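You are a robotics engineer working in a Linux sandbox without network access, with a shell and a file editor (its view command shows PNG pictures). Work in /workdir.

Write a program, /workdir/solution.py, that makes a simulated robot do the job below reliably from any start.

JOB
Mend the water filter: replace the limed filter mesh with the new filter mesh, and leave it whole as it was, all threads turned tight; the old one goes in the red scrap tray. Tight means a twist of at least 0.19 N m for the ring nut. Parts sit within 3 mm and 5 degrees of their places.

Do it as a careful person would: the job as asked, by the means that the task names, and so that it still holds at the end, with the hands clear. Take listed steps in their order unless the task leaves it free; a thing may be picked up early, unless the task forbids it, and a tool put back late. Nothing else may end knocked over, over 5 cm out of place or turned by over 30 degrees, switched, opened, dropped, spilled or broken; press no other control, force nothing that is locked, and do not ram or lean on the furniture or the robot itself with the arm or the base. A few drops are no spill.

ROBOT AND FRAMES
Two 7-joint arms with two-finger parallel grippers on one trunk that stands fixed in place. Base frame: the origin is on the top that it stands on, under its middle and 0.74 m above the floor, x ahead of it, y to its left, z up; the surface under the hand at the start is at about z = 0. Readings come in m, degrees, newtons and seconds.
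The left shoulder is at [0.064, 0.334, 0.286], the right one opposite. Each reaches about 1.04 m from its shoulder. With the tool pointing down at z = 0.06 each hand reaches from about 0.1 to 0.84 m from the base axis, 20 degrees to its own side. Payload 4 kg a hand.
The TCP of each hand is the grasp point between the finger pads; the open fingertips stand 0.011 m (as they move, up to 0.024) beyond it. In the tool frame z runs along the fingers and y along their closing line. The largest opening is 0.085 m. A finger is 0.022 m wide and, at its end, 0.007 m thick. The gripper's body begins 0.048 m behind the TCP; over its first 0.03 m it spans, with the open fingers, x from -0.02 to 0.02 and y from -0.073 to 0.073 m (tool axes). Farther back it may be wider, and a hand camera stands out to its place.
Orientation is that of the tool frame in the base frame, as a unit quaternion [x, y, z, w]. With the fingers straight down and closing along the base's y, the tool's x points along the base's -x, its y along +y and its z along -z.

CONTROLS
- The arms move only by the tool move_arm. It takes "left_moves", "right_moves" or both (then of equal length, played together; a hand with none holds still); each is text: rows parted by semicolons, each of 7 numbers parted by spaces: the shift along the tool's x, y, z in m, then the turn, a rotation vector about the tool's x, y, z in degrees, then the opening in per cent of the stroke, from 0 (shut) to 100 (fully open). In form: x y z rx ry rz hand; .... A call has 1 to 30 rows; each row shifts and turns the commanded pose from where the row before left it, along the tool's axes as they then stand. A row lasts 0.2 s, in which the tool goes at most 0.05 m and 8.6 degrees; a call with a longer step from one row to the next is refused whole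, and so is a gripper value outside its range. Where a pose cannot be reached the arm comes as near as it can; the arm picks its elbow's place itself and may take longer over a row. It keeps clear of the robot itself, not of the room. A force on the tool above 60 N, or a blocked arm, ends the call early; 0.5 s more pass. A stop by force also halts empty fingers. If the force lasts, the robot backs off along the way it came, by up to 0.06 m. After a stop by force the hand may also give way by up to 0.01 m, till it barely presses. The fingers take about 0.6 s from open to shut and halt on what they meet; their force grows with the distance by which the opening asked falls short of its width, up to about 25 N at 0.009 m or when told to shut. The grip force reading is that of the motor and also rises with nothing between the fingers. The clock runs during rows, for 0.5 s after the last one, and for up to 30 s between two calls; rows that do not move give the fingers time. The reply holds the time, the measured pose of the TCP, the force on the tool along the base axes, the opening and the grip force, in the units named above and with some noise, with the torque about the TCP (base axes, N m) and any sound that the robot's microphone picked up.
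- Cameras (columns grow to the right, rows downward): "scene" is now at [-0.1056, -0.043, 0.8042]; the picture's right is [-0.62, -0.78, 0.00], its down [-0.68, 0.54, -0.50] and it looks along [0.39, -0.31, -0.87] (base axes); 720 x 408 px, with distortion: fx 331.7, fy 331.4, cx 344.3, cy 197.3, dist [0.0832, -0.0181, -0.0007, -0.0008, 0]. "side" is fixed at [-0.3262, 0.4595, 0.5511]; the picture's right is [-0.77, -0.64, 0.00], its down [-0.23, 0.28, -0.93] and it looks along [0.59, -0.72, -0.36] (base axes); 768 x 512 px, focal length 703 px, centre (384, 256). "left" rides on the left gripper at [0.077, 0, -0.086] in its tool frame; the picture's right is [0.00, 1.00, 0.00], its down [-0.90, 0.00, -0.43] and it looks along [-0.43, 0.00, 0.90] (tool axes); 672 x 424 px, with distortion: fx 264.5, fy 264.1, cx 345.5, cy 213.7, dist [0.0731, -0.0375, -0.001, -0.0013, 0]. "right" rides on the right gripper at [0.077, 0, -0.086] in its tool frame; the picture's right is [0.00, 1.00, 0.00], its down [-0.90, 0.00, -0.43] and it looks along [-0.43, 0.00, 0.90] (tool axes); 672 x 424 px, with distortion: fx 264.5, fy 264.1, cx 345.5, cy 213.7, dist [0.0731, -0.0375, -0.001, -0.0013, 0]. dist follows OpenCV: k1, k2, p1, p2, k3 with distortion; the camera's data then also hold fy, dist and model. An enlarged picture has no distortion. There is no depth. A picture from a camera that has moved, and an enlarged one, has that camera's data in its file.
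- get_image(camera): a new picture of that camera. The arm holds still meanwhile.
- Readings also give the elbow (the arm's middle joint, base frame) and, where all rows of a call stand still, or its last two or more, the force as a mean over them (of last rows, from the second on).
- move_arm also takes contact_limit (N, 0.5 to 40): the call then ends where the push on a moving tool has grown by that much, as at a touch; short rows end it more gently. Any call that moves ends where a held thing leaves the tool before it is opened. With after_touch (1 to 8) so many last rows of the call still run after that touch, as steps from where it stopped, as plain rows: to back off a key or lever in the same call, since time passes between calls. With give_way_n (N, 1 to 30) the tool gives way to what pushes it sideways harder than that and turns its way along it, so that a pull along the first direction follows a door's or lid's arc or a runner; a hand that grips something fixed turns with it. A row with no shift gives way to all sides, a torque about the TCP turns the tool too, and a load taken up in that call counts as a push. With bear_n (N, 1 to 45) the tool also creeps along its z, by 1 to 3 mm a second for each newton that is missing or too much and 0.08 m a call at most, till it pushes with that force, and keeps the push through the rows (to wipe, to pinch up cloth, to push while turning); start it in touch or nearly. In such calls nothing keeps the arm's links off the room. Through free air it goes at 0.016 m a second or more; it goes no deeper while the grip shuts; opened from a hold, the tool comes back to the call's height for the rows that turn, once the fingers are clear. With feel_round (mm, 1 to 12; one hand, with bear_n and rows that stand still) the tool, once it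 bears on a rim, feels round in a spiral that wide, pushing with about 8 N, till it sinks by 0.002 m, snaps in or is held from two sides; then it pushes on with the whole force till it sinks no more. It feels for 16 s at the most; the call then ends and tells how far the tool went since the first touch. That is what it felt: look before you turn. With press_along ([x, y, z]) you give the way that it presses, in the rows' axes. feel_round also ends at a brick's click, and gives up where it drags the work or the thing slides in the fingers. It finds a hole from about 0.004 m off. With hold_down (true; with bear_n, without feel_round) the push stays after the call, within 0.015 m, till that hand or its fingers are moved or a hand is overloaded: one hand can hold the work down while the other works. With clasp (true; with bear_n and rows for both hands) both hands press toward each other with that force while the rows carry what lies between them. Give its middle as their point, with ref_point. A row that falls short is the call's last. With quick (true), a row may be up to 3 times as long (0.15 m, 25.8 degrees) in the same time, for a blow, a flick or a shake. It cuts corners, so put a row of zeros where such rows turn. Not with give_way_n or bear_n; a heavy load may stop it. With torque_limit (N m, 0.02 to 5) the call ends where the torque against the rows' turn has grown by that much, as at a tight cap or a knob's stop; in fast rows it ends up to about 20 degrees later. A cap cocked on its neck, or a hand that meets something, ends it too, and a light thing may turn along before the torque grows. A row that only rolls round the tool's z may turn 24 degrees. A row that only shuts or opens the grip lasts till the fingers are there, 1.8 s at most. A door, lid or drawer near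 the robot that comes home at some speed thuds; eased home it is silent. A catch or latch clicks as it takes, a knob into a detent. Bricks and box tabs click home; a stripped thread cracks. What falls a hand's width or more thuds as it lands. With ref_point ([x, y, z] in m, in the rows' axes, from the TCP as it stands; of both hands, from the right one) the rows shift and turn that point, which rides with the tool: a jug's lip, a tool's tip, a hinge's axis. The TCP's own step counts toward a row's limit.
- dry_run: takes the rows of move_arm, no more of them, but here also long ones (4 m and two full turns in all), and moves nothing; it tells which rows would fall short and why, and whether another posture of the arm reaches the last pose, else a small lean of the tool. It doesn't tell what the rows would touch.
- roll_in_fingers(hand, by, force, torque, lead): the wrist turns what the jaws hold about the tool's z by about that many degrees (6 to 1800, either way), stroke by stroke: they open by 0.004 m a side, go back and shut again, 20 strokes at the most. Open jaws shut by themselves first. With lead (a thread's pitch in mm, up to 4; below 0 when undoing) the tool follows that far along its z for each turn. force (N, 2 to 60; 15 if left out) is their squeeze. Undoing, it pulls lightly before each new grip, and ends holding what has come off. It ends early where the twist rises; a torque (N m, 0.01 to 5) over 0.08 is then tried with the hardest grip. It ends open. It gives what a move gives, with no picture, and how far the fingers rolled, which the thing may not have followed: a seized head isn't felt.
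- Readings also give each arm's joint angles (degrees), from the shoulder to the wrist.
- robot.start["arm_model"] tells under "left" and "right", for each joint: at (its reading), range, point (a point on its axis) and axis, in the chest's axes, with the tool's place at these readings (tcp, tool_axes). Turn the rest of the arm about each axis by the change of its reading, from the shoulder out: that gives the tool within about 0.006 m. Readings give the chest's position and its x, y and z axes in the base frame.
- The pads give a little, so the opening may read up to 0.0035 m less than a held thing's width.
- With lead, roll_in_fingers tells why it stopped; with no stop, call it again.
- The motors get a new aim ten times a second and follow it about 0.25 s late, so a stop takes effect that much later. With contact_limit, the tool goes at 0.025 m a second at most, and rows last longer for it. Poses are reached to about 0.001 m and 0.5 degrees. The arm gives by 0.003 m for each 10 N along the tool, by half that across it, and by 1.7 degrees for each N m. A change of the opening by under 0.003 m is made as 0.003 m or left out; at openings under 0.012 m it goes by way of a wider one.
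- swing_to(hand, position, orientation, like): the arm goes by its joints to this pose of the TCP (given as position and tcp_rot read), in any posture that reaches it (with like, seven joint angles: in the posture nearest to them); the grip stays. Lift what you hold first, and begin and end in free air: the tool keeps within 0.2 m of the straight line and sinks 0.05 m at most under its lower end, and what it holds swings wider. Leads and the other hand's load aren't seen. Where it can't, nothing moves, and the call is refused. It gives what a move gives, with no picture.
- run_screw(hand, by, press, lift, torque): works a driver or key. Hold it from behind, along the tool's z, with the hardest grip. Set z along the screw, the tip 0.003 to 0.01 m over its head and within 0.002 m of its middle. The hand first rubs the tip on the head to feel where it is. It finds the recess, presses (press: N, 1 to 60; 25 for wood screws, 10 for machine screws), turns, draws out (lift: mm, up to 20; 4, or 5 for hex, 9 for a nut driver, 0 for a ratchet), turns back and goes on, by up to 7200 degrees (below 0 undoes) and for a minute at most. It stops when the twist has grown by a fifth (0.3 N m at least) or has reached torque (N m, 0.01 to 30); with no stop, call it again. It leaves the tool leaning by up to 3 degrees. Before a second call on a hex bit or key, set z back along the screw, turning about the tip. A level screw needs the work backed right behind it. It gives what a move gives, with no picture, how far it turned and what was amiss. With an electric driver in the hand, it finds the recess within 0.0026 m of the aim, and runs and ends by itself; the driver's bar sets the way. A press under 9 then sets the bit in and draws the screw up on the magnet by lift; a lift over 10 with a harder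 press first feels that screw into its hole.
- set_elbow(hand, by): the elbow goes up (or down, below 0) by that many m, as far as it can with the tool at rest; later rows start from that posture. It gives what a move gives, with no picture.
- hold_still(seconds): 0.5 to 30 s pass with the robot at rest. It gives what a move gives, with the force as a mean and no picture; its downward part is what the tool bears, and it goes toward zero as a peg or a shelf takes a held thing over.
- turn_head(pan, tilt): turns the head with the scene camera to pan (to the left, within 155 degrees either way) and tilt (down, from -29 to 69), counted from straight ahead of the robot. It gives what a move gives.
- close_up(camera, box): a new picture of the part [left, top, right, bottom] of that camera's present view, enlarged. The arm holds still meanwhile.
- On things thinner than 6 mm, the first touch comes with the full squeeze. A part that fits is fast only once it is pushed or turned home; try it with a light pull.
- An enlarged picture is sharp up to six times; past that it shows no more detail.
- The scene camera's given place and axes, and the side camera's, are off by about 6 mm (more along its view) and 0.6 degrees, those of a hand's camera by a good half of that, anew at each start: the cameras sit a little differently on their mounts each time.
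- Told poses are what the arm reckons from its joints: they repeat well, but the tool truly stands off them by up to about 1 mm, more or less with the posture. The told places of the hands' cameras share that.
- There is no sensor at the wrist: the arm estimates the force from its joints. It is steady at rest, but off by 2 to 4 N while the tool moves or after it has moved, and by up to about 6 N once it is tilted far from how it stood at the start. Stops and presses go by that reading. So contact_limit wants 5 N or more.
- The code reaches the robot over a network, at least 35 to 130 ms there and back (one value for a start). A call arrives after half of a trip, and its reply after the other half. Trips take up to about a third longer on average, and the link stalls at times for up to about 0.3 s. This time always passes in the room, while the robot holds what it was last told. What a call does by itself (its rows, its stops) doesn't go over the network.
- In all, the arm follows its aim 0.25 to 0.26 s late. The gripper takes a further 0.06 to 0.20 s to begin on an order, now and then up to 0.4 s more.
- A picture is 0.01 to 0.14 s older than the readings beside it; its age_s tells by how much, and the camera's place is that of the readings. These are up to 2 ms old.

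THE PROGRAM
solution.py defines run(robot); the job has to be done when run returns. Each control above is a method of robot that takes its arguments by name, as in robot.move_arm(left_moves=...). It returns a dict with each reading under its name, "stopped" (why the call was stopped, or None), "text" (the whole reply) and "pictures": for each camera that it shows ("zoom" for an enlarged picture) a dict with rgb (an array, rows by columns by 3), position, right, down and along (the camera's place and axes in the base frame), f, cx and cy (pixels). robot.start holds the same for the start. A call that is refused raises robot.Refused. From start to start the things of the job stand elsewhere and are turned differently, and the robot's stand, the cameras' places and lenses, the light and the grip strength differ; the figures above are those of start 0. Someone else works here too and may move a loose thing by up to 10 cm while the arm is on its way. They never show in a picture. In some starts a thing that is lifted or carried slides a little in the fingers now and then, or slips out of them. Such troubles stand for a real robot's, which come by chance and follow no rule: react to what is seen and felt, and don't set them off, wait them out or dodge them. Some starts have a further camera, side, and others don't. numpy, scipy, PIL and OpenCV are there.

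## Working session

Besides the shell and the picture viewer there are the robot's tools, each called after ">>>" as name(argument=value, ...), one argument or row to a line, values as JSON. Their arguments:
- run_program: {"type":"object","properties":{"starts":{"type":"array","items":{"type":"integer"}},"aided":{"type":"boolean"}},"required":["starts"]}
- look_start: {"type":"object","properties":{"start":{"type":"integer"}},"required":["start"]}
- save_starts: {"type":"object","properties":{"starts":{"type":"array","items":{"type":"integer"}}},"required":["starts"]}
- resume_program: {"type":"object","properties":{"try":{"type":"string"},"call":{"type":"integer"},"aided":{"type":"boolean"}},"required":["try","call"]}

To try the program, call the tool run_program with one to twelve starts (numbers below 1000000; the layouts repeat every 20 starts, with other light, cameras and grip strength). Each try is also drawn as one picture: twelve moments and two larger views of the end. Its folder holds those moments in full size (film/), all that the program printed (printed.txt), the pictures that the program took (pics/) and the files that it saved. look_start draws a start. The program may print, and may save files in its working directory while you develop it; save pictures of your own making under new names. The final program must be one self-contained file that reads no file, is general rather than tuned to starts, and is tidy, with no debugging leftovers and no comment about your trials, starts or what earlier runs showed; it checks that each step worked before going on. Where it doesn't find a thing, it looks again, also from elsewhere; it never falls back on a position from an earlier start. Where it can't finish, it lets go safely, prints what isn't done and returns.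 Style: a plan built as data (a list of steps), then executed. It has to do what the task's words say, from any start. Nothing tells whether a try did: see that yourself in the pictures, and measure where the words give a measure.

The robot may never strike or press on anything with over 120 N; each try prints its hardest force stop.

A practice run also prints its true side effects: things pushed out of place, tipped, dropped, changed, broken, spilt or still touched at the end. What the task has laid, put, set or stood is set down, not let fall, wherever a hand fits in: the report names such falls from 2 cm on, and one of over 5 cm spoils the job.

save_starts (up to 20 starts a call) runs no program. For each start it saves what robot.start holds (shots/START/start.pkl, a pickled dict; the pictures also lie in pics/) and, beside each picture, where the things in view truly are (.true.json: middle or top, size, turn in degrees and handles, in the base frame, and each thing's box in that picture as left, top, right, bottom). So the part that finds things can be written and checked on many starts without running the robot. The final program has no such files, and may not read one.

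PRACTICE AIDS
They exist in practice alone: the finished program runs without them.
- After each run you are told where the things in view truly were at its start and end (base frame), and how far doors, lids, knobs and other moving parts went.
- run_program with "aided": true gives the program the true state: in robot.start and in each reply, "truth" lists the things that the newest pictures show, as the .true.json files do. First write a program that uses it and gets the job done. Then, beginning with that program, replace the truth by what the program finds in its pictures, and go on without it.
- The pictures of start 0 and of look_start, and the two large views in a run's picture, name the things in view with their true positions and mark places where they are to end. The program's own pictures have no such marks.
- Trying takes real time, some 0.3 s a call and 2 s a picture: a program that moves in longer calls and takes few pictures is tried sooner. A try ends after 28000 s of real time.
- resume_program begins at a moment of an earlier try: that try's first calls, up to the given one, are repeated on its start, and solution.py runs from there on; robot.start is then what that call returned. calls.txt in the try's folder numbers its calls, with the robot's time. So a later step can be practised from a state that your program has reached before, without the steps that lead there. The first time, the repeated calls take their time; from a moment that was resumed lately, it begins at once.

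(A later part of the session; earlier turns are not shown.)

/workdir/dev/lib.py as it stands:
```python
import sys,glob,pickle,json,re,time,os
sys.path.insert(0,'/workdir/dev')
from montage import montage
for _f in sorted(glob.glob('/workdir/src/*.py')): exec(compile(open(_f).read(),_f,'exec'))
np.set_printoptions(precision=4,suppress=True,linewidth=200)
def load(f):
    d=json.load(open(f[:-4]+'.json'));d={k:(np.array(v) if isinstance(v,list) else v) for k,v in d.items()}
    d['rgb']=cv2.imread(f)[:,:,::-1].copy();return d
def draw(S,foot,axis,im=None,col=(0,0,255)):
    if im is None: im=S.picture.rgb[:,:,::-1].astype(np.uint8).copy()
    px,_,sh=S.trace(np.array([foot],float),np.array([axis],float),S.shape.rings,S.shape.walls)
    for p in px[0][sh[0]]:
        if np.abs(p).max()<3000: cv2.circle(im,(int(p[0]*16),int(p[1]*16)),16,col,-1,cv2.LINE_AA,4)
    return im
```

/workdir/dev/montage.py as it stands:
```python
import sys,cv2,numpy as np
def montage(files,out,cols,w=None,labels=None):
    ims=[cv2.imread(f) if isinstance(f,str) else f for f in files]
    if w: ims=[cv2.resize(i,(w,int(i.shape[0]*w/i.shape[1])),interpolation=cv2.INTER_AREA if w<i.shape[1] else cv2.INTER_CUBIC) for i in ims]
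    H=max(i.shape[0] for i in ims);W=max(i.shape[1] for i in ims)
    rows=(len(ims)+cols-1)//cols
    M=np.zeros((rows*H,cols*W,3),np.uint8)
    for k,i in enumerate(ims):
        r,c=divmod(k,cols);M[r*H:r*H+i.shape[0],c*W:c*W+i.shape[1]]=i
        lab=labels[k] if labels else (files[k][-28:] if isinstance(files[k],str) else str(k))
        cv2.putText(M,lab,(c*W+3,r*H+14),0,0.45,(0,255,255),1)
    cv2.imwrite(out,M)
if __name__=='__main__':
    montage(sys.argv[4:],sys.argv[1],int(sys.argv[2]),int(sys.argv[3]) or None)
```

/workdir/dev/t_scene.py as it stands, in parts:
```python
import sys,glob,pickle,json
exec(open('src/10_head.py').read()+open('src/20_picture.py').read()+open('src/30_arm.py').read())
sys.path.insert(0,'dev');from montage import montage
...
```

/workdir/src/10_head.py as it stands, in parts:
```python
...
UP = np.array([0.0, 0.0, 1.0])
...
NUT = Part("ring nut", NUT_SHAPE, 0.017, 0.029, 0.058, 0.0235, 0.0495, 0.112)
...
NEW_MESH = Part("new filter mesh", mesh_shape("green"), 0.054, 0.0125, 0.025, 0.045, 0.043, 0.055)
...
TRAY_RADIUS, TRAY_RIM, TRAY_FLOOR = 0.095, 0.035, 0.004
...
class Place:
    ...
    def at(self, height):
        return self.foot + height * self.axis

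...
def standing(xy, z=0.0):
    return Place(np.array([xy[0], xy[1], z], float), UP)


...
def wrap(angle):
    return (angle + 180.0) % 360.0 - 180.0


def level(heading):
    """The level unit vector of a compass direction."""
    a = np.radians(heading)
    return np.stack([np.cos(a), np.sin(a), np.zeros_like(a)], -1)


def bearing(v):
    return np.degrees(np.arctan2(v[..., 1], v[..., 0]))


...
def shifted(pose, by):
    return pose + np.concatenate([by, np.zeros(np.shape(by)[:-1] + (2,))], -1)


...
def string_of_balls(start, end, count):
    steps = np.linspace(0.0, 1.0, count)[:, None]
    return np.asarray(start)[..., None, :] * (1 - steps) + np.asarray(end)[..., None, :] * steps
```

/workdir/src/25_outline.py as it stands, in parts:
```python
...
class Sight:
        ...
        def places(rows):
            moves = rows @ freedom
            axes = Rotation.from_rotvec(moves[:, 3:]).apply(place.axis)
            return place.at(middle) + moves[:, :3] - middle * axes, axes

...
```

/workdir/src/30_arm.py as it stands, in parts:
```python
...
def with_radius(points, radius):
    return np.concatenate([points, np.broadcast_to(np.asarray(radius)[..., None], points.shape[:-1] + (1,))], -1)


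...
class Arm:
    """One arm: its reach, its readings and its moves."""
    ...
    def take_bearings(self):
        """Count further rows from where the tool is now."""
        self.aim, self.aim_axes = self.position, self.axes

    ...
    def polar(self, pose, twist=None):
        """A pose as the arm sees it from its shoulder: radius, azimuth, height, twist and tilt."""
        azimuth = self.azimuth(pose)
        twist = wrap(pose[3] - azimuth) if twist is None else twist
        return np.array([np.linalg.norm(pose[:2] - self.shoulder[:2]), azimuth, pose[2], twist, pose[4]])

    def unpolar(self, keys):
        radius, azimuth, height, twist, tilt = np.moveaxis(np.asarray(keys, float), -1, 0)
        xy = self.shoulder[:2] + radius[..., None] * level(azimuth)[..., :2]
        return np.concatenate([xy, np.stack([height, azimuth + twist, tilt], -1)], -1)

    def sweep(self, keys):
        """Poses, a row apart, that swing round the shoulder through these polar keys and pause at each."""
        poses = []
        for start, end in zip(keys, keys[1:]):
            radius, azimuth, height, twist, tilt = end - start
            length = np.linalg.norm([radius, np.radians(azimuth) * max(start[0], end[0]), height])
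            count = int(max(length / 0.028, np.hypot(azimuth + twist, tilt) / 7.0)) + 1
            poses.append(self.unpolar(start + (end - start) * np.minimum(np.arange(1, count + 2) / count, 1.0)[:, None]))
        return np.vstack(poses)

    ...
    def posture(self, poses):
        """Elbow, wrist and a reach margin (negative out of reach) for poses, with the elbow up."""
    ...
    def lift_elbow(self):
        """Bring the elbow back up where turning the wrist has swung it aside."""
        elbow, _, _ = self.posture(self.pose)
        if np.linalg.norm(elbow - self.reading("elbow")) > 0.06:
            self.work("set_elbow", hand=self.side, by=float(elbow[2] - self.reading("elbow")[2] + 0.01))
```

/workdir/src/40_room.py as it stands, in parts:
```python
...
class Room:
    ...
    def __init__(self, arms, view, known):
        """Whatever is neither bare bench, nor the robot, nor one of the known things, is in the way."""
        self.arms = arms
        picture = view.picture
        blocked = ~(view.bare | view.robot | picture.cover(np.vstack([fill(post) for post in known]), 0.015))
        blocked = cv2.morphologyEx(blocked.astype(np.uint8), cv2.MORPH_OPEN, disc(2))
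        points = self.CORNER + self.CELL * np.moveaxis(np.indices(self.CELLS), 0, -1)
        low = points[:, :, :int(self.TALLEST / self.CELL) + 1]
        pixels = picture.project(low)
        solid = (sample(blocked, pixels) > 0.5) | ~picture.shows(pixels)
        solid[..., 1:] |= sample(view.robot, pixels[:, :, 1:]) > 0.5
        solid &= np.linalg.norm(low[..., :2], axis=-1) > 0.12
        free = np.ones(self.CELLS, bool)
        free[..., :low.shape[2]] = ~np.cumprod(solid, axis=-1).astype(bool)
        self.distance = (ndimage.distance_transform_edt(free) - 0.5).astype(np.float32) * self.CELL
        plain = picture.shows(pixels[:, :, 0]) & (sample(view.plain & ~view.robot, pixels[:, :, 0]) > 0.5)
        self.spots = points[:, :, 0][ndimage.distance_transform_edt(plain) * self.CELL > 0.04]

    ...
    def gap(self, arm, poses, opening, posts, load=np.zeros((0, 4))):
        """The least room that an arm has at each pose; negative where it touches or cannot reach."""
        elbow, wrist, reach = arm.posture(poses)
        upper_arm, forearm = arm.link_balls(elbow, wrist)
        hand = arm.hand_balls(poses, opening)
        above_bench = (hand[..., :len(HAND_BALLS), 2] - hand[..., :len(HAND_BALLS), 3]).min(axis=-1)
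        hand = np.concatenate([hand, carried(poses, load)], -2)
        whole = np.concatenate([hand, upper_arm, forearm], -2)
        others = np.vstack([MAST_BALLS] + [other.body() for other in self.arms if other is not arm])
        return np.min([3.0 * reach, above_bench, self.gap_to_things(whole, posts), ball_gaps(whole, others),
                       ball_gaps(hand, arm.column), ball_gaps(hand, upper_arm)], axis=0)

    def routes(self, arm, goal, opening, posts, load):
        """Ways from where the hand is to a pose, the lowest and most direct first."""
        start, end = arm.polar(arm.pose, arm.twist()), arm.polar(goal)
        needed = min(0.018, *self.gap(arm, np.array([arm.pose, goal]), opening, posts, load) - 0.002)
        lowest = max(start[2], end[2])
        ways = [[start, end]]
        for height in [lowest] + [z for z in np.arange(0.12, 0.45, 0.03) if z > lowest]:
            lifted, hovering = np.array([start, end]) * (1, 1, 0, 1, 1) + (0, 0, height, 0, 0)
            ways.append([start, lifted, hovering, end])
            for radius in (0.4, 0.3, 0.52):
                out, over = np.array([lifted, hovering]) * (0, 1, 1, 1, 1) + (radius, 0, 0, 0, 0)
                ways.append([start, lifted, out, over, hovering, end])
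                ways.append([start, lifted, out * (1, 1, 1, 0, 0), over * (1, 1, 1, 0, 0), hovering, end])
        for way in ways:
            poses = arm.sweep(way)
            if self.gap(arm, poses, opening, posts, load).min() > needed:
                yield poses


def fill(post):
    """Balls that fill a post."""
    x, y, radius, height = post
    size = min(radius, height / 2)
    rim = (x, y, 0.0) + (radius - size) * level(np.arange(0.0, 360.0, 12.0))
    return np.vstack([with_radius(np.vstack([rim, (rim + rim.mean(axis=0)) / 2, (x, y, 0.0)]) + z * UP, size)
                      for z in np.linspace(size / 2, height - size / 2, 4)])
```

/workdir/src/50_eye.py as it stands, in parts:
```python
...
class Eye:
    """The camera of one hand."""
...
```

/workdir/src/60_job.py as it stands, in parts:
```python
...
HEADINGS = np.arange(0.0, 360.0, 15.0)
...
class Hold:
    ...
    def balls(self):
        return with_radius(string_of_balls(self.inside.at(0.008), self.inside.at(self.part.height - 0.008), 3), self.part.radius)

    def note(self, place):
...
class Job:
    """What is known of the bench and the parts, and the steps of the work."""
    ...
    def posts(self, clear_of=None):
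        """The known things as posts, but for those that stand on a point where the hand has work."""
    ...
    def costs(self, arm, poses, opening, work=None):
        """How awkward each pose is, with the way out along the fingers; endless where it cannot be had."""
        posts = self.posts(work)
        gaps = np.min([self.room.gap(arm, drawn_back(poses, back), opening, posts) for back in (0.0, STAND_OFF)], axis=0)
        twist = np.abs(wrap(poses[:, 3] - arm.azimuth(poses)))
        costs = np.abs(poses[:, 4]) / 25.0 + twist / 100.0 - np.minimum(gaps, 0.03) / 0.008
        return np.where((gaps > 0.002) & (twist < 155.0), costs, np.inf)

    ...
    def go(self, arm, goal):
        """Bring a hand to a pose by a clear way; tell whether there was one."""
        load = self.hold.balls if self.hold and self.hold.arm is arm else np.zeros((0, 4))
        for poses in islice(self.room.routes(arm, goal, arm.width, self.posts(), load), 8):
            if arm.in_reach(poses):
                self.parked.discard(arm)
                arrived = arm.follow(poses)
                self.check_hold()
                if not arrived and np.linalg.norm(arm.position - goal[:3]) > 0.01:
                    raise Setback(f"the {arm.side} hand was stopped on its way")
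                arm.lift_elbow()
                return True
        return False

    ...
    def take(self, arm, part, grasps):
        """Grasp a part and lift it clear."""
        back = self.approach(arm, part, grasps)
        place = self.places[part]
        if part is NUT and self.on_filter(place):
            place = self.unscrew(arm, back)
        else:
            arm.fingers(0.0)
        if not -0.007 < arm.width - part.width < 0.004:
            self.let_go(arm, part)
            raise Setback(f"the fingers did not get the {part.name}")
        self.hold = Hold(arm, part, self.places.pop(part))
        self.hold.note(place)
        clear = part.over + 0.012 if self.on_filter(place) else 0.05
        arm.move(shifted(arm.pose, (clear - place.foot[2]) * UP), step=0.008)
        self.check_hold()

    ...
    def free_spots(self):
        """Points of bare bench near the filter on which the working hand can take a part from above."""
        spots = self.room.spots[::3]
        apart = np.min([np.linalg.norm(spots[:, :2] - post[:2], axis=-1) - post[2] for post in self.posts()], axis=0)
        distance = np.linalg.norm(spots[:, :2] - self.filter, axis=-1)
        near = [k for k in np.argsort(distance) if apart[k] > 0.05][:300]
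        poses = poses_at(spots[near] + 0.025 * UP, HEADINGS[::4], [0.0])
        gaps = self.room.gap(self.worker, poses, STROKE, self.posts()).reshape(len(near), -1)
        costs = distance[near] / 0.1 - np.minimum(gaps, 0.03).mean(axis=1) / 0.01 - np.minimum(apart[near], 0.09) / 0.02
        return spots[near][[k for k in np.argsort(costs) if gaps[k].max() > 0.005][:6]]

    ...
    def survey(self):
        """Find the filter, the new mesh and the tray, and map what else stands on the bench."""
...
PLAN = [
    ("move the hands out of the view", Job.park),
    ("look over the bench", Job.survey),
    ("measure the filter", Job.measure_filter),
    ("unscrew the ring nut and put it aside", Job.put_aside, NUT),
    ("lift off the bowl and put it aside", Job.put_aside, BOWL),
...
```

View /workdir/runs/012_start1/film.png

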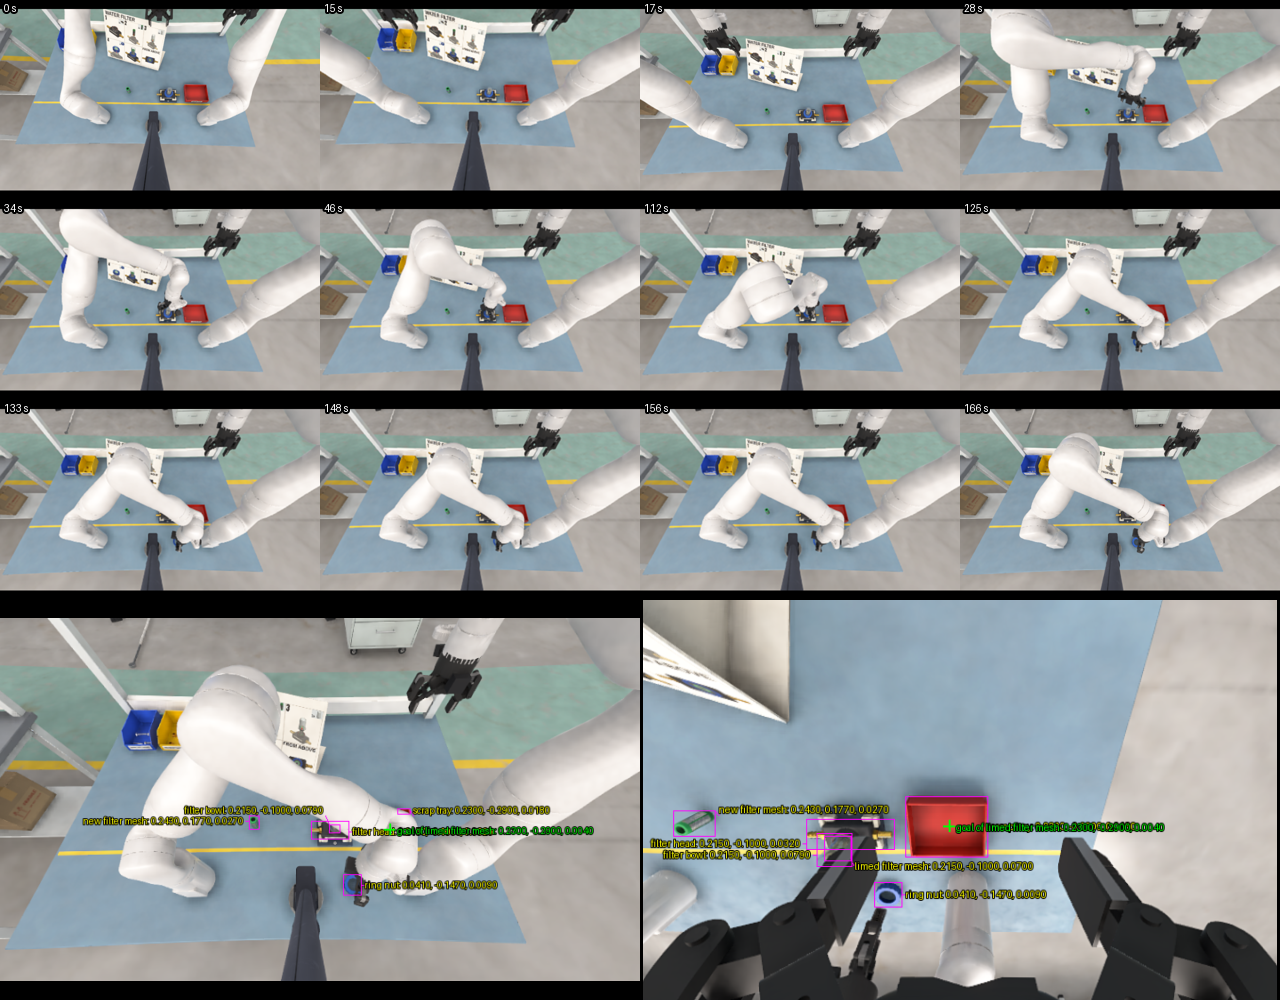

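```bash
cd /workdir && python3 - <<'E'
exec(open('dev/lib.py').read())
L=pickle.load(open('runs/012_start1/log.pkl','rb'))
for e in L:
    rd=e['rd']
    if not rd: print(e['n'],e['tag'],'no readings');continue
    A=Rotation.from_quat(rd['left_tcp_rot']).as_matrix()
    print(e['n'],e['tag'],rd['left_position'],'z',A[:,2].round(2),'x',A[:,0].round(2),rd['left_joint angles'])
E
sed -n 30,48p runs/012_start1/calls.txt | tr '\n' ';'; python3 dev/montage.py view/a.png 4 480 runs/012_start1/pics/{012,015,019,024,027,032,044,054,085,094}_zoom.png
```

```text
6  no readings
9 calib no readings
12 calib no readings
15 calib no readings
19 calib no readings
22 calib no readings
26 look ring nut no readings
35 hand ring nut no readings
44 hand ring nut no readings
53 hand ring nut no readings
62 hand ring nut no readings
71 hand ring nut no readings
79 look ring nut no readings
80 wide ring nut no readings
30 111.9 s roll_in_fingers;31 114.4 s move_arm;32 114.8 s dry_run;33 118.6 s move_arm;34 122.4 s move_arm;35 122.4 s close_up;36 123.4 s move_arm;37 124.4 s move_arm;38 125.4 s move_arm;39 127.1 s move_arm;40 128.2 s move_arm;41 129.4 s move_arm;42 129.7 s dry_run;43 130.7 s move_arm;44 130.8 s close_up;45 131.8 s move_arm;46 132.7 s move_arm;47 133.7 s move_arm;48 135.5 s move_arm;
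```

View /workdir/view/a.png

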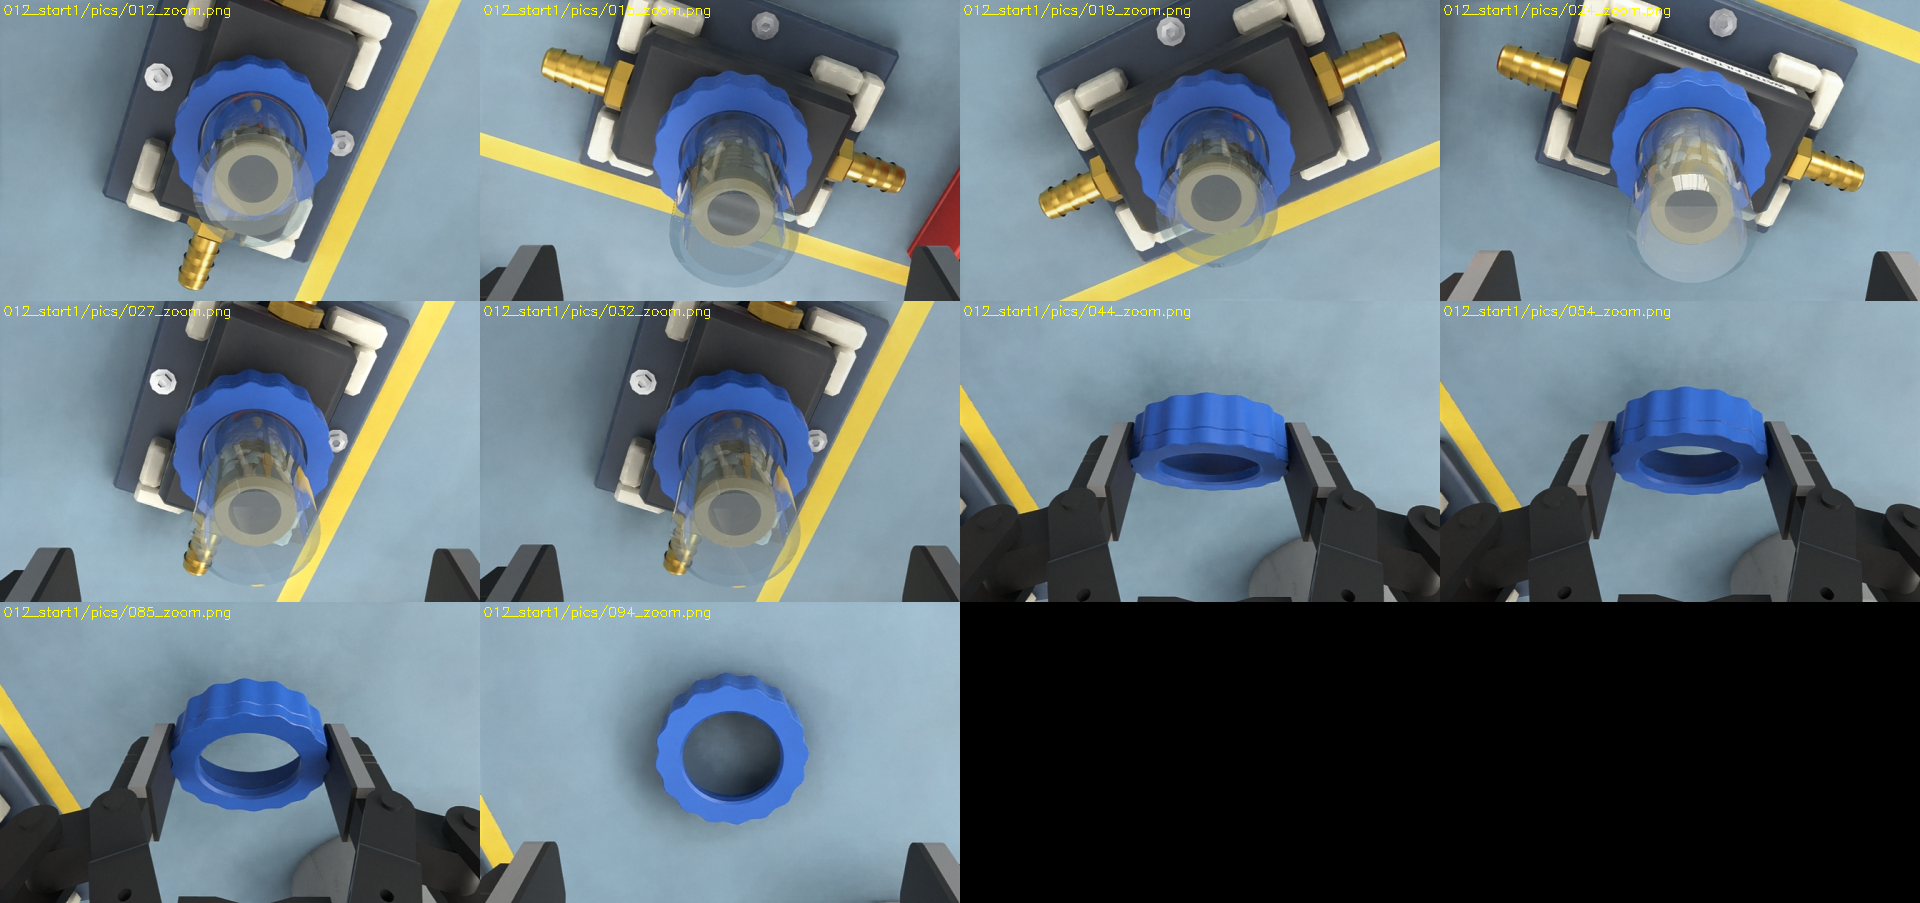

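```bash
cd /workdir && python3 - <<'E'
s=open('src/40_room.py').read()
i=s.index('    def routes(');j=s.index('def fill(post)')
s=s[:i]+'''    def routes(self, arm, goal, opening, posts, load):
        """Ways from where the hand is to a pose, the shortest first: out, round the shoulder, and in."""
        start, end = arm.polar(arm.pose, arm.twist()), arm.polar(goal)
        ends = np.array([arm.pose, goal])
        end_gaps = self.gap(arm, ends, opening, posts, load)

        def first_clear(*ways):
            for keys in ways:
                poses = arm.sweep(keys)
                # Near its ends a way may be as tight as they are.
                away = np.linalg.norm(poses[:, None, :3] - ends[:, :3], axis=-1)
                needed = np.minimum((end_gaps + 0.2 * away).min(axis=-1), 0.02) - 0.003
                if np.all(self.gap(arm, poses, opening, posts, load) > needed):
                    return poses
            return None

        def legs(key, via):
            return [key, via * (0, 1, 1, 1, 1) + key * (1, 0, 0, 0, 0), via], [key, via], [key, via * (1, 1, 0, 1, 1) + key * (0, 0, 1, 0, 0), via]

        def length(vias):
            corners = arm.unpolar([start, *vias, end])
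            return np.abs(np.diff(corners[:, 2])).sum() + np.linalg.norm(np.diff(corners[:, :2], axis=0), axis=-1).sum()

        swings = [np.array([(radius or key[0], key[1], height, *key[3:]) for key in (start, end)])
                  for height in [max(start[2], end[2]), *np.arange(0.12, 0.45, 0.03)] for radius in (None, 0.3, 0.4, 0.52)]
        for out, over in sorted(swings, key=length):
            way = [first_clear([out, over], [out, out * (1, 1, 1, 0, 0), over * (1, 1, 1, 0, 0), over])]
            if way[0] is not None:
                way = [first_clear(*legs(start, out)), *way, first_clear(*(leg[::-1] for leg in legs(end, over)))]
            if all(piece is not None for piece in way):
                yield np.vstack(way)


'''+s[j:]
s=s[:s.index('def fill(post)')]+'''def fill(radius, height):
    """Balls that fill an upright cylinder standing on the origin."""
    size = min(radius, height / 2)
    rings = [(radius - size) * share * level(np.arange(0.0, 360.0, 20.0)) for share in (1.0, 0.5)]
    middles = np.unique(np.vstack([*rings, np.zeros(3)]).round(3), axis=0)
    return np.vstack([with_radius(middles + z * UP, size) for z in np.linspace(0.6 * size, height - 0.6 * size, 3)])
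'''
s=s.replace("np.vstack([fill(post) for post in known])","np.vstack([fill(*post[2:]) + (*post[:2], 0, 0) for post in known])")
open('src/40_room.py','w').write(s)
s=open('src/30_arm.py').read()
s=s.replace('''        poses = []
        for start, end in zip(keys, keys[1:]):
            radius, azimuth, height, twist, tilt = end - start
''','''        poses = [self.unpolar(keys[:1])]
        for start, end in zip(keys, keys[1:]):
            if np.abs(end - start).max() < 1e-6:
                continue
            radius, azimuth, height, twist, tilt = end - start
''')
open('src/30_arm.py','w').write(s)
s=open('src/60_job.py').read()
s=s.replace('''        return with_radius(string_of_balls(self.inside.at(0.008), self.inside.at(self.part.height - 0.008), 3), self.part.radius)
''','''        """Balls of the tool frame that fill the part."""
        balls, across = fill(self.part.radius, self.part.height), np.array([0.0, 1.0, 0.0])
        turned = balls[:, :3] @ [np.cross(across, self.inside.axis), across, self.inside.axis]
        return with_radius(self.inside.foot + turned, balls[:, 3])
''')
s=s.replace('''        load = self.hold.balls if''','''        arm.lift_elbow()
        load = self.hold.balls if''')
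s=s.replace("np.minimum(gaps, 0.03).mean(axis=1) / 0.01 - np.minimum(apart[near], 0.09) / 0.02","np.clip(gaps, 0.0, 0.07).mean(axis=1) / 0.015 - np.minimum(apart[near], 0.09) / 0.02")
s=s.replace("above_bench = ","above_bench = ")
s=s.replace("clear = part.over + 0.012 if","clear = part.over + 0.02 if")
open('src/60_job.py','w').write(s)
E
cat > dev/fake.py <<'E'
# offline kinematic stand-in for the robot, to test the planner on all layouts
exec(open('dev/lib.py').read())
class Fake:
    class Refused(Exception): pass
    def __init__(s,f):
        d=pickle.load(open(f,'rb'));s.start=dict(d['start']);s.pic=d['pic'];s.rd=dict(d['readings'])
        n=re.search(r'start(\d+)',f).group(1)
        s.start['pictures']=pickle.load(open(f'shots/{n}/start.pkl','rb'))['pictures']
        s.T={t['name']:t for t in d['truth']};s.rows=0
    def move_arm(s,**k):
        for side in('left','right'):
            if side+'_moves' in k:
                p=np.array(s.rd[side+'_position']);R=Rotation.from_quat(s.rd[side+'_tcp_rot']);arm=[a for a in s.job.arms if a.side==side][0]
                for r in k[side+'_moves'].split(';'):
                    r=np.array(r.split(),float);assert np.linalg.norm(r[:3])<.05 and np.linalg.norm(r[3:6])<8.6,r
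                    p=p+R.apply(r[:3]);R=R*Rotation.from_rotvec(r[3:6],degrees=True);s.rows+=1
                A=R.as_matrix();h=bearing(A[:,1])+90;pose=np.array([*p,h,np.degrees(np.arctan2(A[:,2]@level(h),-A[2,2]))])
                s.rd=dict(s.rd);s.rd.update({side+'_position':p,side+'_tcp_rot':R.as_quat(),side+'_elbow':arm.posture(pose)[0],side+'_gripper_width':max(r[6]*.00085,s.grip if r[6]==0 else 0),side+'_joint angles':[0]*6+[arm.roll_sign*wrap(h-arm.azimuth(p))]})
        return dict(s.rd,stopped=None,text='')
    def dry_run(s,**k): return dict(text='ok')
    def turn_head(s,**k): return dict(s.rd)
    def set_elbow(s,**k): return dict(s.rd)
    def get_image(s,**k): return dict(pictures=dict(scene=s.pic))
    def roll_in_fingers(s,hand,**k):
        s.rd=dict(s.rd);s.rd[hand+'_gripper_width']=.058;return dict(s.rd,text='still held torque asked for')
def look(self,arm,part): self.link.robot.grip=part.width;return self.places[part]
Job.look_at=look;Job.look_in_hand=lambda s:None
Job.sight_nut=lambda s,a:(None if 0 else s.places[NUT],1,None)
Eye.calibrate=lambda s,a,b:(np.array(s.arm.link.robot.T['ring nut']['centre']),0)
_feel=Arm.feel
Arm.feel=lambda s,g,**k:_feel(s,shifted(g,.005*UP) if s.link.robot.job.hold else g)
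_go=Job.go
def go(s,arm,goal):
    n=s.link.robot.rows;t=time.time();r=_go(s,arm,goal)
    if V: print('   ',arm.side,goal.round(2),r,s.link.robot.rows-n,round(time.time()-t,1))
    return r
Job.go=go
V=len(sys.argv)>1
for f in sorted(glob.glob('runs/*/survey.pkl')):
    if V and not f.endswith('start%s/survey.pkl'%sys.argv[1]): continue
    r=Fake(f);r.grip=0;job=r.job=Job(r);job.link.readings=r.rd
    for a in job.arms: a.take_bearings()
    t=time.time();out=[]
    try:
        for text,step,*a in PLAN:
            if V: print(text)
            step(job,*a)
            if step is Job.survey:
                job.tray=np.array(r.T['scrap tray']['centre'][:2]);job.places[NEW_MESH]=standing(r.T['new filter mesh']['centre'])
            if step is Job.put_aside: out.append(job.places[a[0]].foot[:2].round(2).tolist())
    except Trouble as e: out.append((text,str(e)))
    print(f,job.worker.side,r.rows,round(time.time()-t,1),out)
E
python3 dev/fake.py
```

```text
Traceback (most recent call last):
  File "/workdir/dev/fake.py", line 49, in <module>
    job.tray=np.array(r.T['scrap tray']['centre'][:2]);job.places[NEW_MESH]=standing(r.T['new filter mesh']['centre'])
                      ~~~^^^^^^^^^^^^^^
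KeyError: 'scrap tray'
```

```bash
cd /workdir && python3 - <<'E'
s=open('dev/fake.py').read()
s=s.replace("s.T={t['name']:t for t in d['truth']};","s.T={t['name']:t for g in glob.glob(f'shots/{n}/pics/*.true.json') for t in json.load(open(g))['things']};")
open('dev/fake.py','w').write(s)
E
python3 dev/fake.py
```

```text
runs/010_start10/survey.pkl right 828 2.9 [[0.47, -0.06], [0.53, 0.08]]
runs/010_start3/survey.pkl left 760 1.5 [[0.4, -0.16], [0.34, -0.01]]
runs/011_start0/survey.pkl left 744 1.6 [[0.27, -0.03], [0.03, -0.14]]
runs/011_start12/survey.pkl left 818 1.6 [[0.19, 0.07], [-0.02, -0.16]]
runs/011_start14/survey.pkl left 694 1.4 [[0.26, 0.12], [0.07, -0.14]]
runs/011_start15/survey.pkl left 750 1.6 [[0.34, -0.16], [0.28, -0.04]]
runs/011_start18/survey.pkl left 853 2.0 [[0.27, 0.12], [0.4, -0.14]]
runs/011_start19/survey.pkl left 829 2.0 [[0.23, 0.04], [0.34, -0.03]]
runs/011_start2/survey.pkl left 756 1.6 [[0.33, -0.07], [0.04, -0.14]]
runs/011_start4/survey.pkl left 421 3.8 [[0.24, -0.02], [-0.01, -0.15], ('put the limed mesh in the scrap tray', 'the left hand finds no way to the tray')]
runs/011_start6/survey.pkl left 781 1.9 [[0.27, -0.07], [0.06, -0.14]]
runs/011_start8/survey.pkl left 828 2.2 [[0.22, 0.07], [0.34, -0.19]]
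```

```bash
cd /workdir && python3 - <<'E'
s=open('src/60_job.py').read()
s=s.replace('''        costs = distance[near] / 0.1 - np.clip(gaps, 0.0, 0.07).mean(axis=1) / 0.015 - np.minimum(apart[near], 0.09) / 0.02
''','''        costs = (distance[near] / 0.1 - np.clip(gaps, 0.0, 0.07).mean(axis=1) / 0.015
                 - np.minimum(apart[near], 0.09) / 0.02 - np.minimum(spots[near, 0], 0.2) / 0.05)
''')
open('src/60_job.py','w').write(s)
E
python3 dev/fake.py 4; cat >> dev/fake.py <<'E'
if V and len(sys.argv)>2:
    a=job.worker;ps=job.hold.poses(np.array([[*job.tray,TRAY_FLOOR]]),HEADINGS);print(job.hold.lean)
    for p,c in zip(ps,job.costs(a,ps,.06,np.array(job.tray))): 
        q=shifted(p,.055*UP)
        if np.isfinite(c): print(p,c,job.room.gap(a,np.array([p,q]),.025,job.posts(job.tray)),a.posture(np.array([p,q]))[2])
E
python3 dev/fake.py 4 1 | tail -8
```

```text
move the hands out of the view
look over the bench
measure the filter
    left [  0.16  -0.2    0.22 -79.03   0.  ] True 38 0.0
    left [ 0.16 -0.2   0.14 10.97  0.  ] True 21 0.0
    left [  0.16  -0.2    0.2  -34.03   0.  ] True 15 0.0
    left [   0.16   -0.2     0.14 -169.03    0.  ] True 40 0.1
    left [  0.16  -0.2    0.14 -79.03   0.  ] True 33 0.1
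unscrew the ring nut and put it aside
    left [  0.16  -0.2    0.14 -79.03   0.  ] True 7 0.0
    left [  0.24  -0.02   0.05 300.    -0.  ] True 20 0.1
lift off the bowl and put it aside
    left [  0.16  -0.2    0.16 -79.03   0.  ] True 16 0.0
    left [  0.24   0.1    0.08 315.    -0.  ] True 22 0.0
put the limed mesh in the scrap tray
    left [  0.16  -0.18   0.16 285.    15.  ] True 20 0.0
    left [  0.18  -0.39   0.1  210.    15.  ] False 0 0.6
    left [  0.18  -0.39   0.1  225.    15.  ] False 0 0.6
    left [  0.18  -0.39   0.1  240.    15.  ] False 0 0.6
    left [  0.18  -0.39   0.1  255.    15.  ] False 0 0.6
runs/011_start4/survey.pkl left 382 3.9 [[0.24, -0.02], [0.24, 0.1], ('put the limed mesh in the scrap tray', 'the left hand finds no way to the tray')]
    left [  0.18  -0.39   0.1  240.    15.  ] False 0 0.5
    left [  0.18  -0.39   0.1  255.    15.  ] False 0 0.5
runs/011_start4/survey.pkl left 382 3.4 [[0.24, -0.02], [0.24, 0.1], ('put the limed mesh in the scrap tray', 'the left hand finds no way to the tray')]
14.999997749766909
[  0.18   -0.39    0.049 210.     15.   ] -1.3318971266068305 [0.0295 0.0118] [0.0187 0.0117]
[  0.18   -0.39    0.049 225.     15.   ] -0.9352477617500736 [0.0205 0.0124] [0.0379 0.0308]
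[  0.18   -0.39    0.049 240.     15.   ] -0.5983871616336174 [0.0127 0.0135] [0.0543 0.047 ]
[  0.18   -0.39    0.049 255.     15.   ] -0.09014076663802828 [0.0095 0.0102] [0.0664 0.059 ]
```

```bash
cd /workdir && python3 - <<'E'
s=open('src/40_room.py').read()
old=s[s.index("        swings = ["):s.index("        for out, over in sorted")]
new='''        swings = [np.array([(radius or key[0], key[1] + aside, height, *key[3:]) for key in (start, end)])
                  for height in [max(start[2], end[2]), *np.arange(0.12, 0.45, 0.03)]
                  for radius in (None, 0.3, 0.4, 0.52) for aside in (0.0, 10.0, -10.0)]
'''
s=s.replace(old,new)
s=s.replace("return np.abs(np.diff(corners[:, 2])).sum() + np.linalg.norm(np.diff(corners[:, :2], axis=0), axis=-1).sum()","return np.abs(np.diff(corners[:, 2])).sum() + np.linalg.norm(np.diff(corners[:, :2], axis=0), axis=-1).sum() + abs(vias[0, 1] - start[1]) / 100")
open('src/40_room.py','w').write(s)
E
python3 dev/fake.py; cat src/*.py dev/aid1.py > solution.py
```

```text
runs/010_start10/survey.pkl right 828 4.5 [[0.47, -0.06], [0.53, 0.08]]
runs/010_start3/survey.pkl left 760 1.6 [[0.4, -0.16], [0.34, -0.01]]
runs/011_start0/survey.pkl left 725 1.5 [[0.27, -0.03], [0.21, 0.07]]
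runs/011_start12/survey.pkl left 637 3.6 [[0.21, 0.07], [0.34, -0.19], ('fit the new mesh', 'the left hand finds no way to the filter')]
runs/011_start14/survey.pkl left 701 1.4 [[0.29, 0.11], [0.4, -0.17]]
runs/011_start15/survey.pkl left 750 1.7 [[0.34, -0.16], [0.28, -0.04]]
runs/011_start18/survey.pkl left 855 2.6 [[0.27, 0.12], [0.39, -0.15]]
runs/011_start19/survey.pkl left 826 2.1 [[0.23, 0.04], [0.39, -0.15]]
runs/011_start2/survey.pkl left 722 1.6 [[0.33, -0.07], [0.39, -0.17]]
runs/011_start4/survey.pkl left 382 8.0 [[0.24, -0.02], [0.24, 0.1], ('put the limed mesh in the scrap tray', 'the left hand finds no way to the tray')]
runs/011_start6/survey.pkl left 763 1.9 [[0.27, -0.07], [0.22, 0.04]]
runs/011_start8/survey.pkl left 796 2.0 [[0.21, 0.06], [0.32, -0.14]]
```

>>> run_program(
  starts=[1,4],
  aided=true,
)

```text
start 1: the program ran to its end; ended at 192 s after 54 calls; force stops 0; side effects: wj wf nut is still touched; picture: runs/013_start1/film.png
truly, at the start (base frame, m): new filter mesh middle [0.243, 0.177, 0.027], turned -146.0 degrees; filter bowl middle [0.215, -0.1, 0.079], turned -90.0 degrees; ring nut middle [0.215, -0.1, 0.052], turned -90.0 degrees; limed filter mesh middle [0.215, -0.1, 0.07], turned -90.0 degrees; red scrap tray top [0.23, -0.29, 0.004], turned -90.0 degrees; leaflet middle [0.576, 0.14, 0.133], turned -108.0 degrees; filter head middle [0.215, -0.1, 0.032], turned -90.0 degrees; scrap tray middle [0.23, -0.29, 0.018], turned -90.0 degrees
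truly, at the end (base frame, m): new filter mesh middle [0.243, 0.177, 0.027], turned -146.0 degrees; filter bowl middle [0.215, -0.099, 0.079], turned -91.0 degrees; ring nut middle [0.215, -0.099, 0.141], turned 101.0 degrees; limed filter mesh middle [0.215, -0.1, 0.07], turned -90.0 degrees; red scrap tray top [0.23, -0.29, 0.004], turned -90.0 degrees; filter head middle [0.215, -0.1, 0.032], turned -90.0 degrees; scrap tray middle [0.23, -0.29, 0.018], turned -90.0 degrees; leaflet middle [0.576, 0.14, 0.133], turned -108.0 degrees
Done: move the hands out of the view
Done: look over the bench
Done: measure the filter
  look ring nut t 49.0 off [0. 0. 0.]
    ['t: 124.2', 'fingers rolled: -711.0', 'strokes: 6']
unscrew the ring nut and put it aside: the ring nut has not come off; once more
  look ring nut t 138.4 off [0.    0.    0.006]
   stop roll_in_fingers it has come off its thread and is still held
    ['t: 154.9', 'fingers rolled: -200.0', 'strokes: 2', 'stopped: it has come off its thread and is still held']
Stopped: the left hand finds no way to a free place. Not done: unscrew the ring nut and put it aside; lift off the bowl and put it aside; put the limed mesh in the scrap tray; fit the new mesh; fit the bowl; put the ring nut on; tighten the ring nut; draw the hands clear
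calls 55 t 191.7 worker left

start 4: the program ran to its end; ended at 430 s after 174 calls; force stops 0; side effects: none; picture: runs/013_start4/film.png
truly, at the start (base frame, m): new filter mesh middle [0.095, -0.095, 0.027], turned -156.0 degrees; filter bowl middle [0.165, -0.2, 0.079], turned -90.0 degrees; ring nut middle [0.165, -0.2, 0.052], turned -90.0 degrees; limed filter mesh middle [0.165, -0.2, 0.07], turned -90.0 degrees; red scrap tray top [0.18, -0.39, 0.004], turned -90.0 degrees; leaflet middle [0.51, 0.026, 0.133], turned -101.0 degrees; scrap tray middle [0.18, -0.39, 0.018], turned -90.0 degrees; filter head middle [0.165, -0.2, 0.032], turned -90.0 degrees
truly, at the end (base frame, m): new filter mesh middle [0.165, -0.2, 0.07], turned -163.0 degrees; filter bowl middle [0.165, -0.2, 0.079], turned -89.0 degrees; ring nut middle [0.165, -0.2, 0.052], turned -127.0 degrees; limed filter mesh middle [0.199, -0.374, 0.031], turned -150.0 degrees; red scrap tray top [0.18, -0.39, 0.004], turned -90.0 degrees; parts bin middle [0.615, 0.44, 0.035], turned -91.0 degrees; leaflet middle [0.51, 0.026, 0.133], turned -101.0 degrees; flange nut middle [0.615, 0.464, 0.009], turned -93.0 degrees; scrap tray middle [0.18, -0.39, 0.018], turned -90.0 degrees; filter head middle [0.165, -0.2, 0.032], turned -89.0 degrees
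, as far along as t
  look filter bowl t 215.9 off [-0.0006  0.0003  0.0001]
Done: lift off the bowl and put it aside
  look limed filter mesh t 222.3 off [-0.001  0.001  0.   ]
  in hand limed filter mesh off [-0.0003  0.0002  0.0001] tilt 3 w 0.0248
   stop move_arm stopped in row 17 (left hand): the force on the tool changed by as much as was asked; the commanded pose now lies on the row's line, as far along as t
  look limed filter mesh t 248.7 off [ 0.0003  0.001  -0.0005]
Done: put the limed mesh in the scrap tray
  look new filter mesh t 256.5 off [-0.0043  0.0039  0.    ]
  in hand new filter mesh off [-0.0005  0.0005 -0.0001] tilt 0 w 0.0248
   stop move_arm stopped in row 6 (left hand): the force on the tool changed by as much as was asked; the commanded pose now lies on the row's line, as far along as th
   stop move_arm stopped in row 3 (left hand): the force on the tool changed by as much as was asked; the commanded pose now lies on the row's line, as far along as th
   stop move_arm stopped in row 15 (left hand): it sank and bears again, or is held from two sides; the commanded pose is now the measured one
    ['t: 279.9', 'the left tool went since the first touch: [-0.0005, 0.0, -0.0098]', 'stopped in row 15 (left hand): it sank and bears again, or is held from two sides; the commanded pose is now the measured one']
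  look new filter mesh t 283.1 off [-0.0007 -0.0004  0.0002]
Done: fit the new mesh
  look filter bowl t 289.4 off [0. 0. 0.]
  in hand filter bowl off [ 0.0003 -0.0008 -0.0004] tilt 0 w 0.0361
   stop move_arm stopped in row 19 (left hand): the force on the tool changed by as much as was asked; the commanded pose now lies on the row's line, as far along as t
  look filter bowl t 314.8 off [ 0.     -0.0001  0.0002]
Done: fit the bowl
  look ring nut t 320.3 off [0. 0. 0.]
  in hand ring nut off [-0.0007  0.0001 -0.0002] tilt 0 w 0.058
   stop move_arm stopped in row 21 (left hand): the force on the tool changed by as much as was asked; the commanded pose now lies on the row's line, as far along as t
  look ring nut t 345.2 off [-0.0004 -0.0001 -0.0003]
Done: put the ring nut on
  look ring nut t 348.1 off [0. 0. 0.]
   stop roll_in_fingers the twist at the wrist rose to the torque asked for
    ['t: 414.3', 'fingers rolled: 708.0', 'strokes: 6', 'stopped: the twist at the wrist rose to the torque asked for']
  look ring nut t 417.6 off [0. 0. 0.]
Done: tighten the ring nut
Done: draw the hands clear
calls 175 t 429.8 worker left
```

```bash
cd /workdir && sed -n '8,60p' runs/013_start1/calls.txt | tr '\n' ';'; echo; cut -c1-220 runs/013_start4/printed.txt | head -20; ls -la runs/013_start1 runs/013_start4 | head -30
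```

```text
8 21.5 s move_arm;9 25.1 s move_arm;10 25.1 s close_up;11 25.2 s dry_run;12 30.0 s move_arm;13 30.1 s close_up;14 30.2 s dry_run;15 33.8 s move_arm;16 33.8 s close_up;17 33.9 s dry_run;18 40.1 s move_arm;19 41.4 s set_elbow;20 41.5 s close_up;21 41.6 s dry_run;22 45.9 s move_arm;23 46.0 s close_up;24 46.1 s dry_run;25 48.0 s move_arm;26 49.0 s move_arm;27 49.1 s close_up;28 50.1 s move_arm;29 51.1 s move_arm;30 52.1 s move_arm;31 56.5 s move_arm;32 124.2 s roll_in_fingers;33 125.5 s move_arm;34 127.3 s move_arm;35 128.9 s set_elbow;36 129.0 s dry_run;37 132.8 s move_arm;38 136.4 s move_arm;39 137.4 s set_elbow;40 138.4 s move_arm;41 138.5 s close_up;42 139.5 s move_arm;43 140.5 s move_arm;44 144.8 s move_arm;45 154.9 s roll_in_fingers;46 157.7 s move_arm;47 159.2 s set_elbow;48 163.8 s set_elbow;49 168.4 s set_elbow;50 173.1 s set_elbow;51 177.8 s set_elbow;52 182.4 s set_elbow;53 187.1 s set_elbow;54 191.7 s set_elbow;
Done: move the hands out of the view
Done: look over the bench
Done: measure the filter
  look ring nut t 57.1 off [0. 0. 0.]
    ['t: 132.4', 'fingers rolled: -681.0', 'strokes: 6']
unscrew the ring nut and put it aside: the ring nut has not come off; once more
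  look ring nut t 143.8 off [0.    0.    0.006]
   stop roll_in_fingers it has come off its thread and is still held
    ['t: 161.0', 'fingers rolled: -180.0', 'strokes: 2', 'stopped: it has come off its thread and is still held']
  in hand ring nut off [ 0.0001 -0.0012 -0.004 ] tilt 0 w 0.058
   stop move_arm stopped in row 10 (left hand): the force on the tool changed by as much as was asked; the commanded pose now lies on the row's line, as far along as t
  look ring nut t 182.3 off [-0.0009 -0.0002  0.0005]
Done: unscrew the ring nut and put it aside
  look filter bowl t 189.0 off [0.    0.001 0.   ]
  in hand filter bowl off [-0.      0.0002  0.    ] tilt 1 w 0.0361
   stop move_arm stopped in row 10 (left hand): the force on the tool changed by as much as was asked; the commanded pose now lies on the row's line, as far along as t
  look filter bowl t 215.9 off [-0.0006  0.0003  0.0001]
Done: lift off the bowl and put it aside
  look limed filter mesh t 222.3 off [-0.001  0.001  0.   ]
  in hand limed filter mesh off [-0.0003  0.0002  0.0001] tilt 3 w 0.0248
runs/013_start1:
total 8084
drwxr-xr-x  4 agent agent    4096 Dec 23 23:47 .
drwxr-xr-x 26 agent agent    4096 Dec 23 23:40 ..
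-rw-r--r--  1 agent agent    1058 Jan  1  1970 calls.txt
drwxr-xr-x  2 agent agent    4096 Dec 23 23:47 film
-rw-r--r--  1 agent agent 1336979 Jan  1  1970 film.png
-rw-r--r--  1 agent agent 6848628 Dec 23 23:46 log.pkl
drwxr-xr-x  2 agent agent    4096 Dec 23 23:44 pics
-rw-r--r--  1 agent agent     795 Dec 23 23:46 printed.txt
-rw-r--r--  1 agent agent   57472 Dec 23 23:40 solution.py

runs/013_start4:
total 28944
drwxr-xr-x  4 agent agent     4096 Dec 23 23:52 .
drwxr-xr-x 26 agent agent     4096 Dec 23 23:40 ..
-rw-r--r--  1 agent agent     3526 Jan  1  1970 calls.txt
drwxr-xr-x  2 agent agent     4096 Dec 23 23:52 film
-rw-r--r--  1 agent agent  1367949 Jan  1  1970 film.png
-rw-r--r--  1 agent agent 28180816 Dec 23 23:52 log.pkl
drwxr-xr-x  2 agent agent     4096 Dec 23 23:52 pics
-rw-r--r--  1 agent agent     3591 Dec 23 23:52 printed.txt
-rw-r--r--  1 agent agent    57472 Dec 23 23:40 solution.py
```

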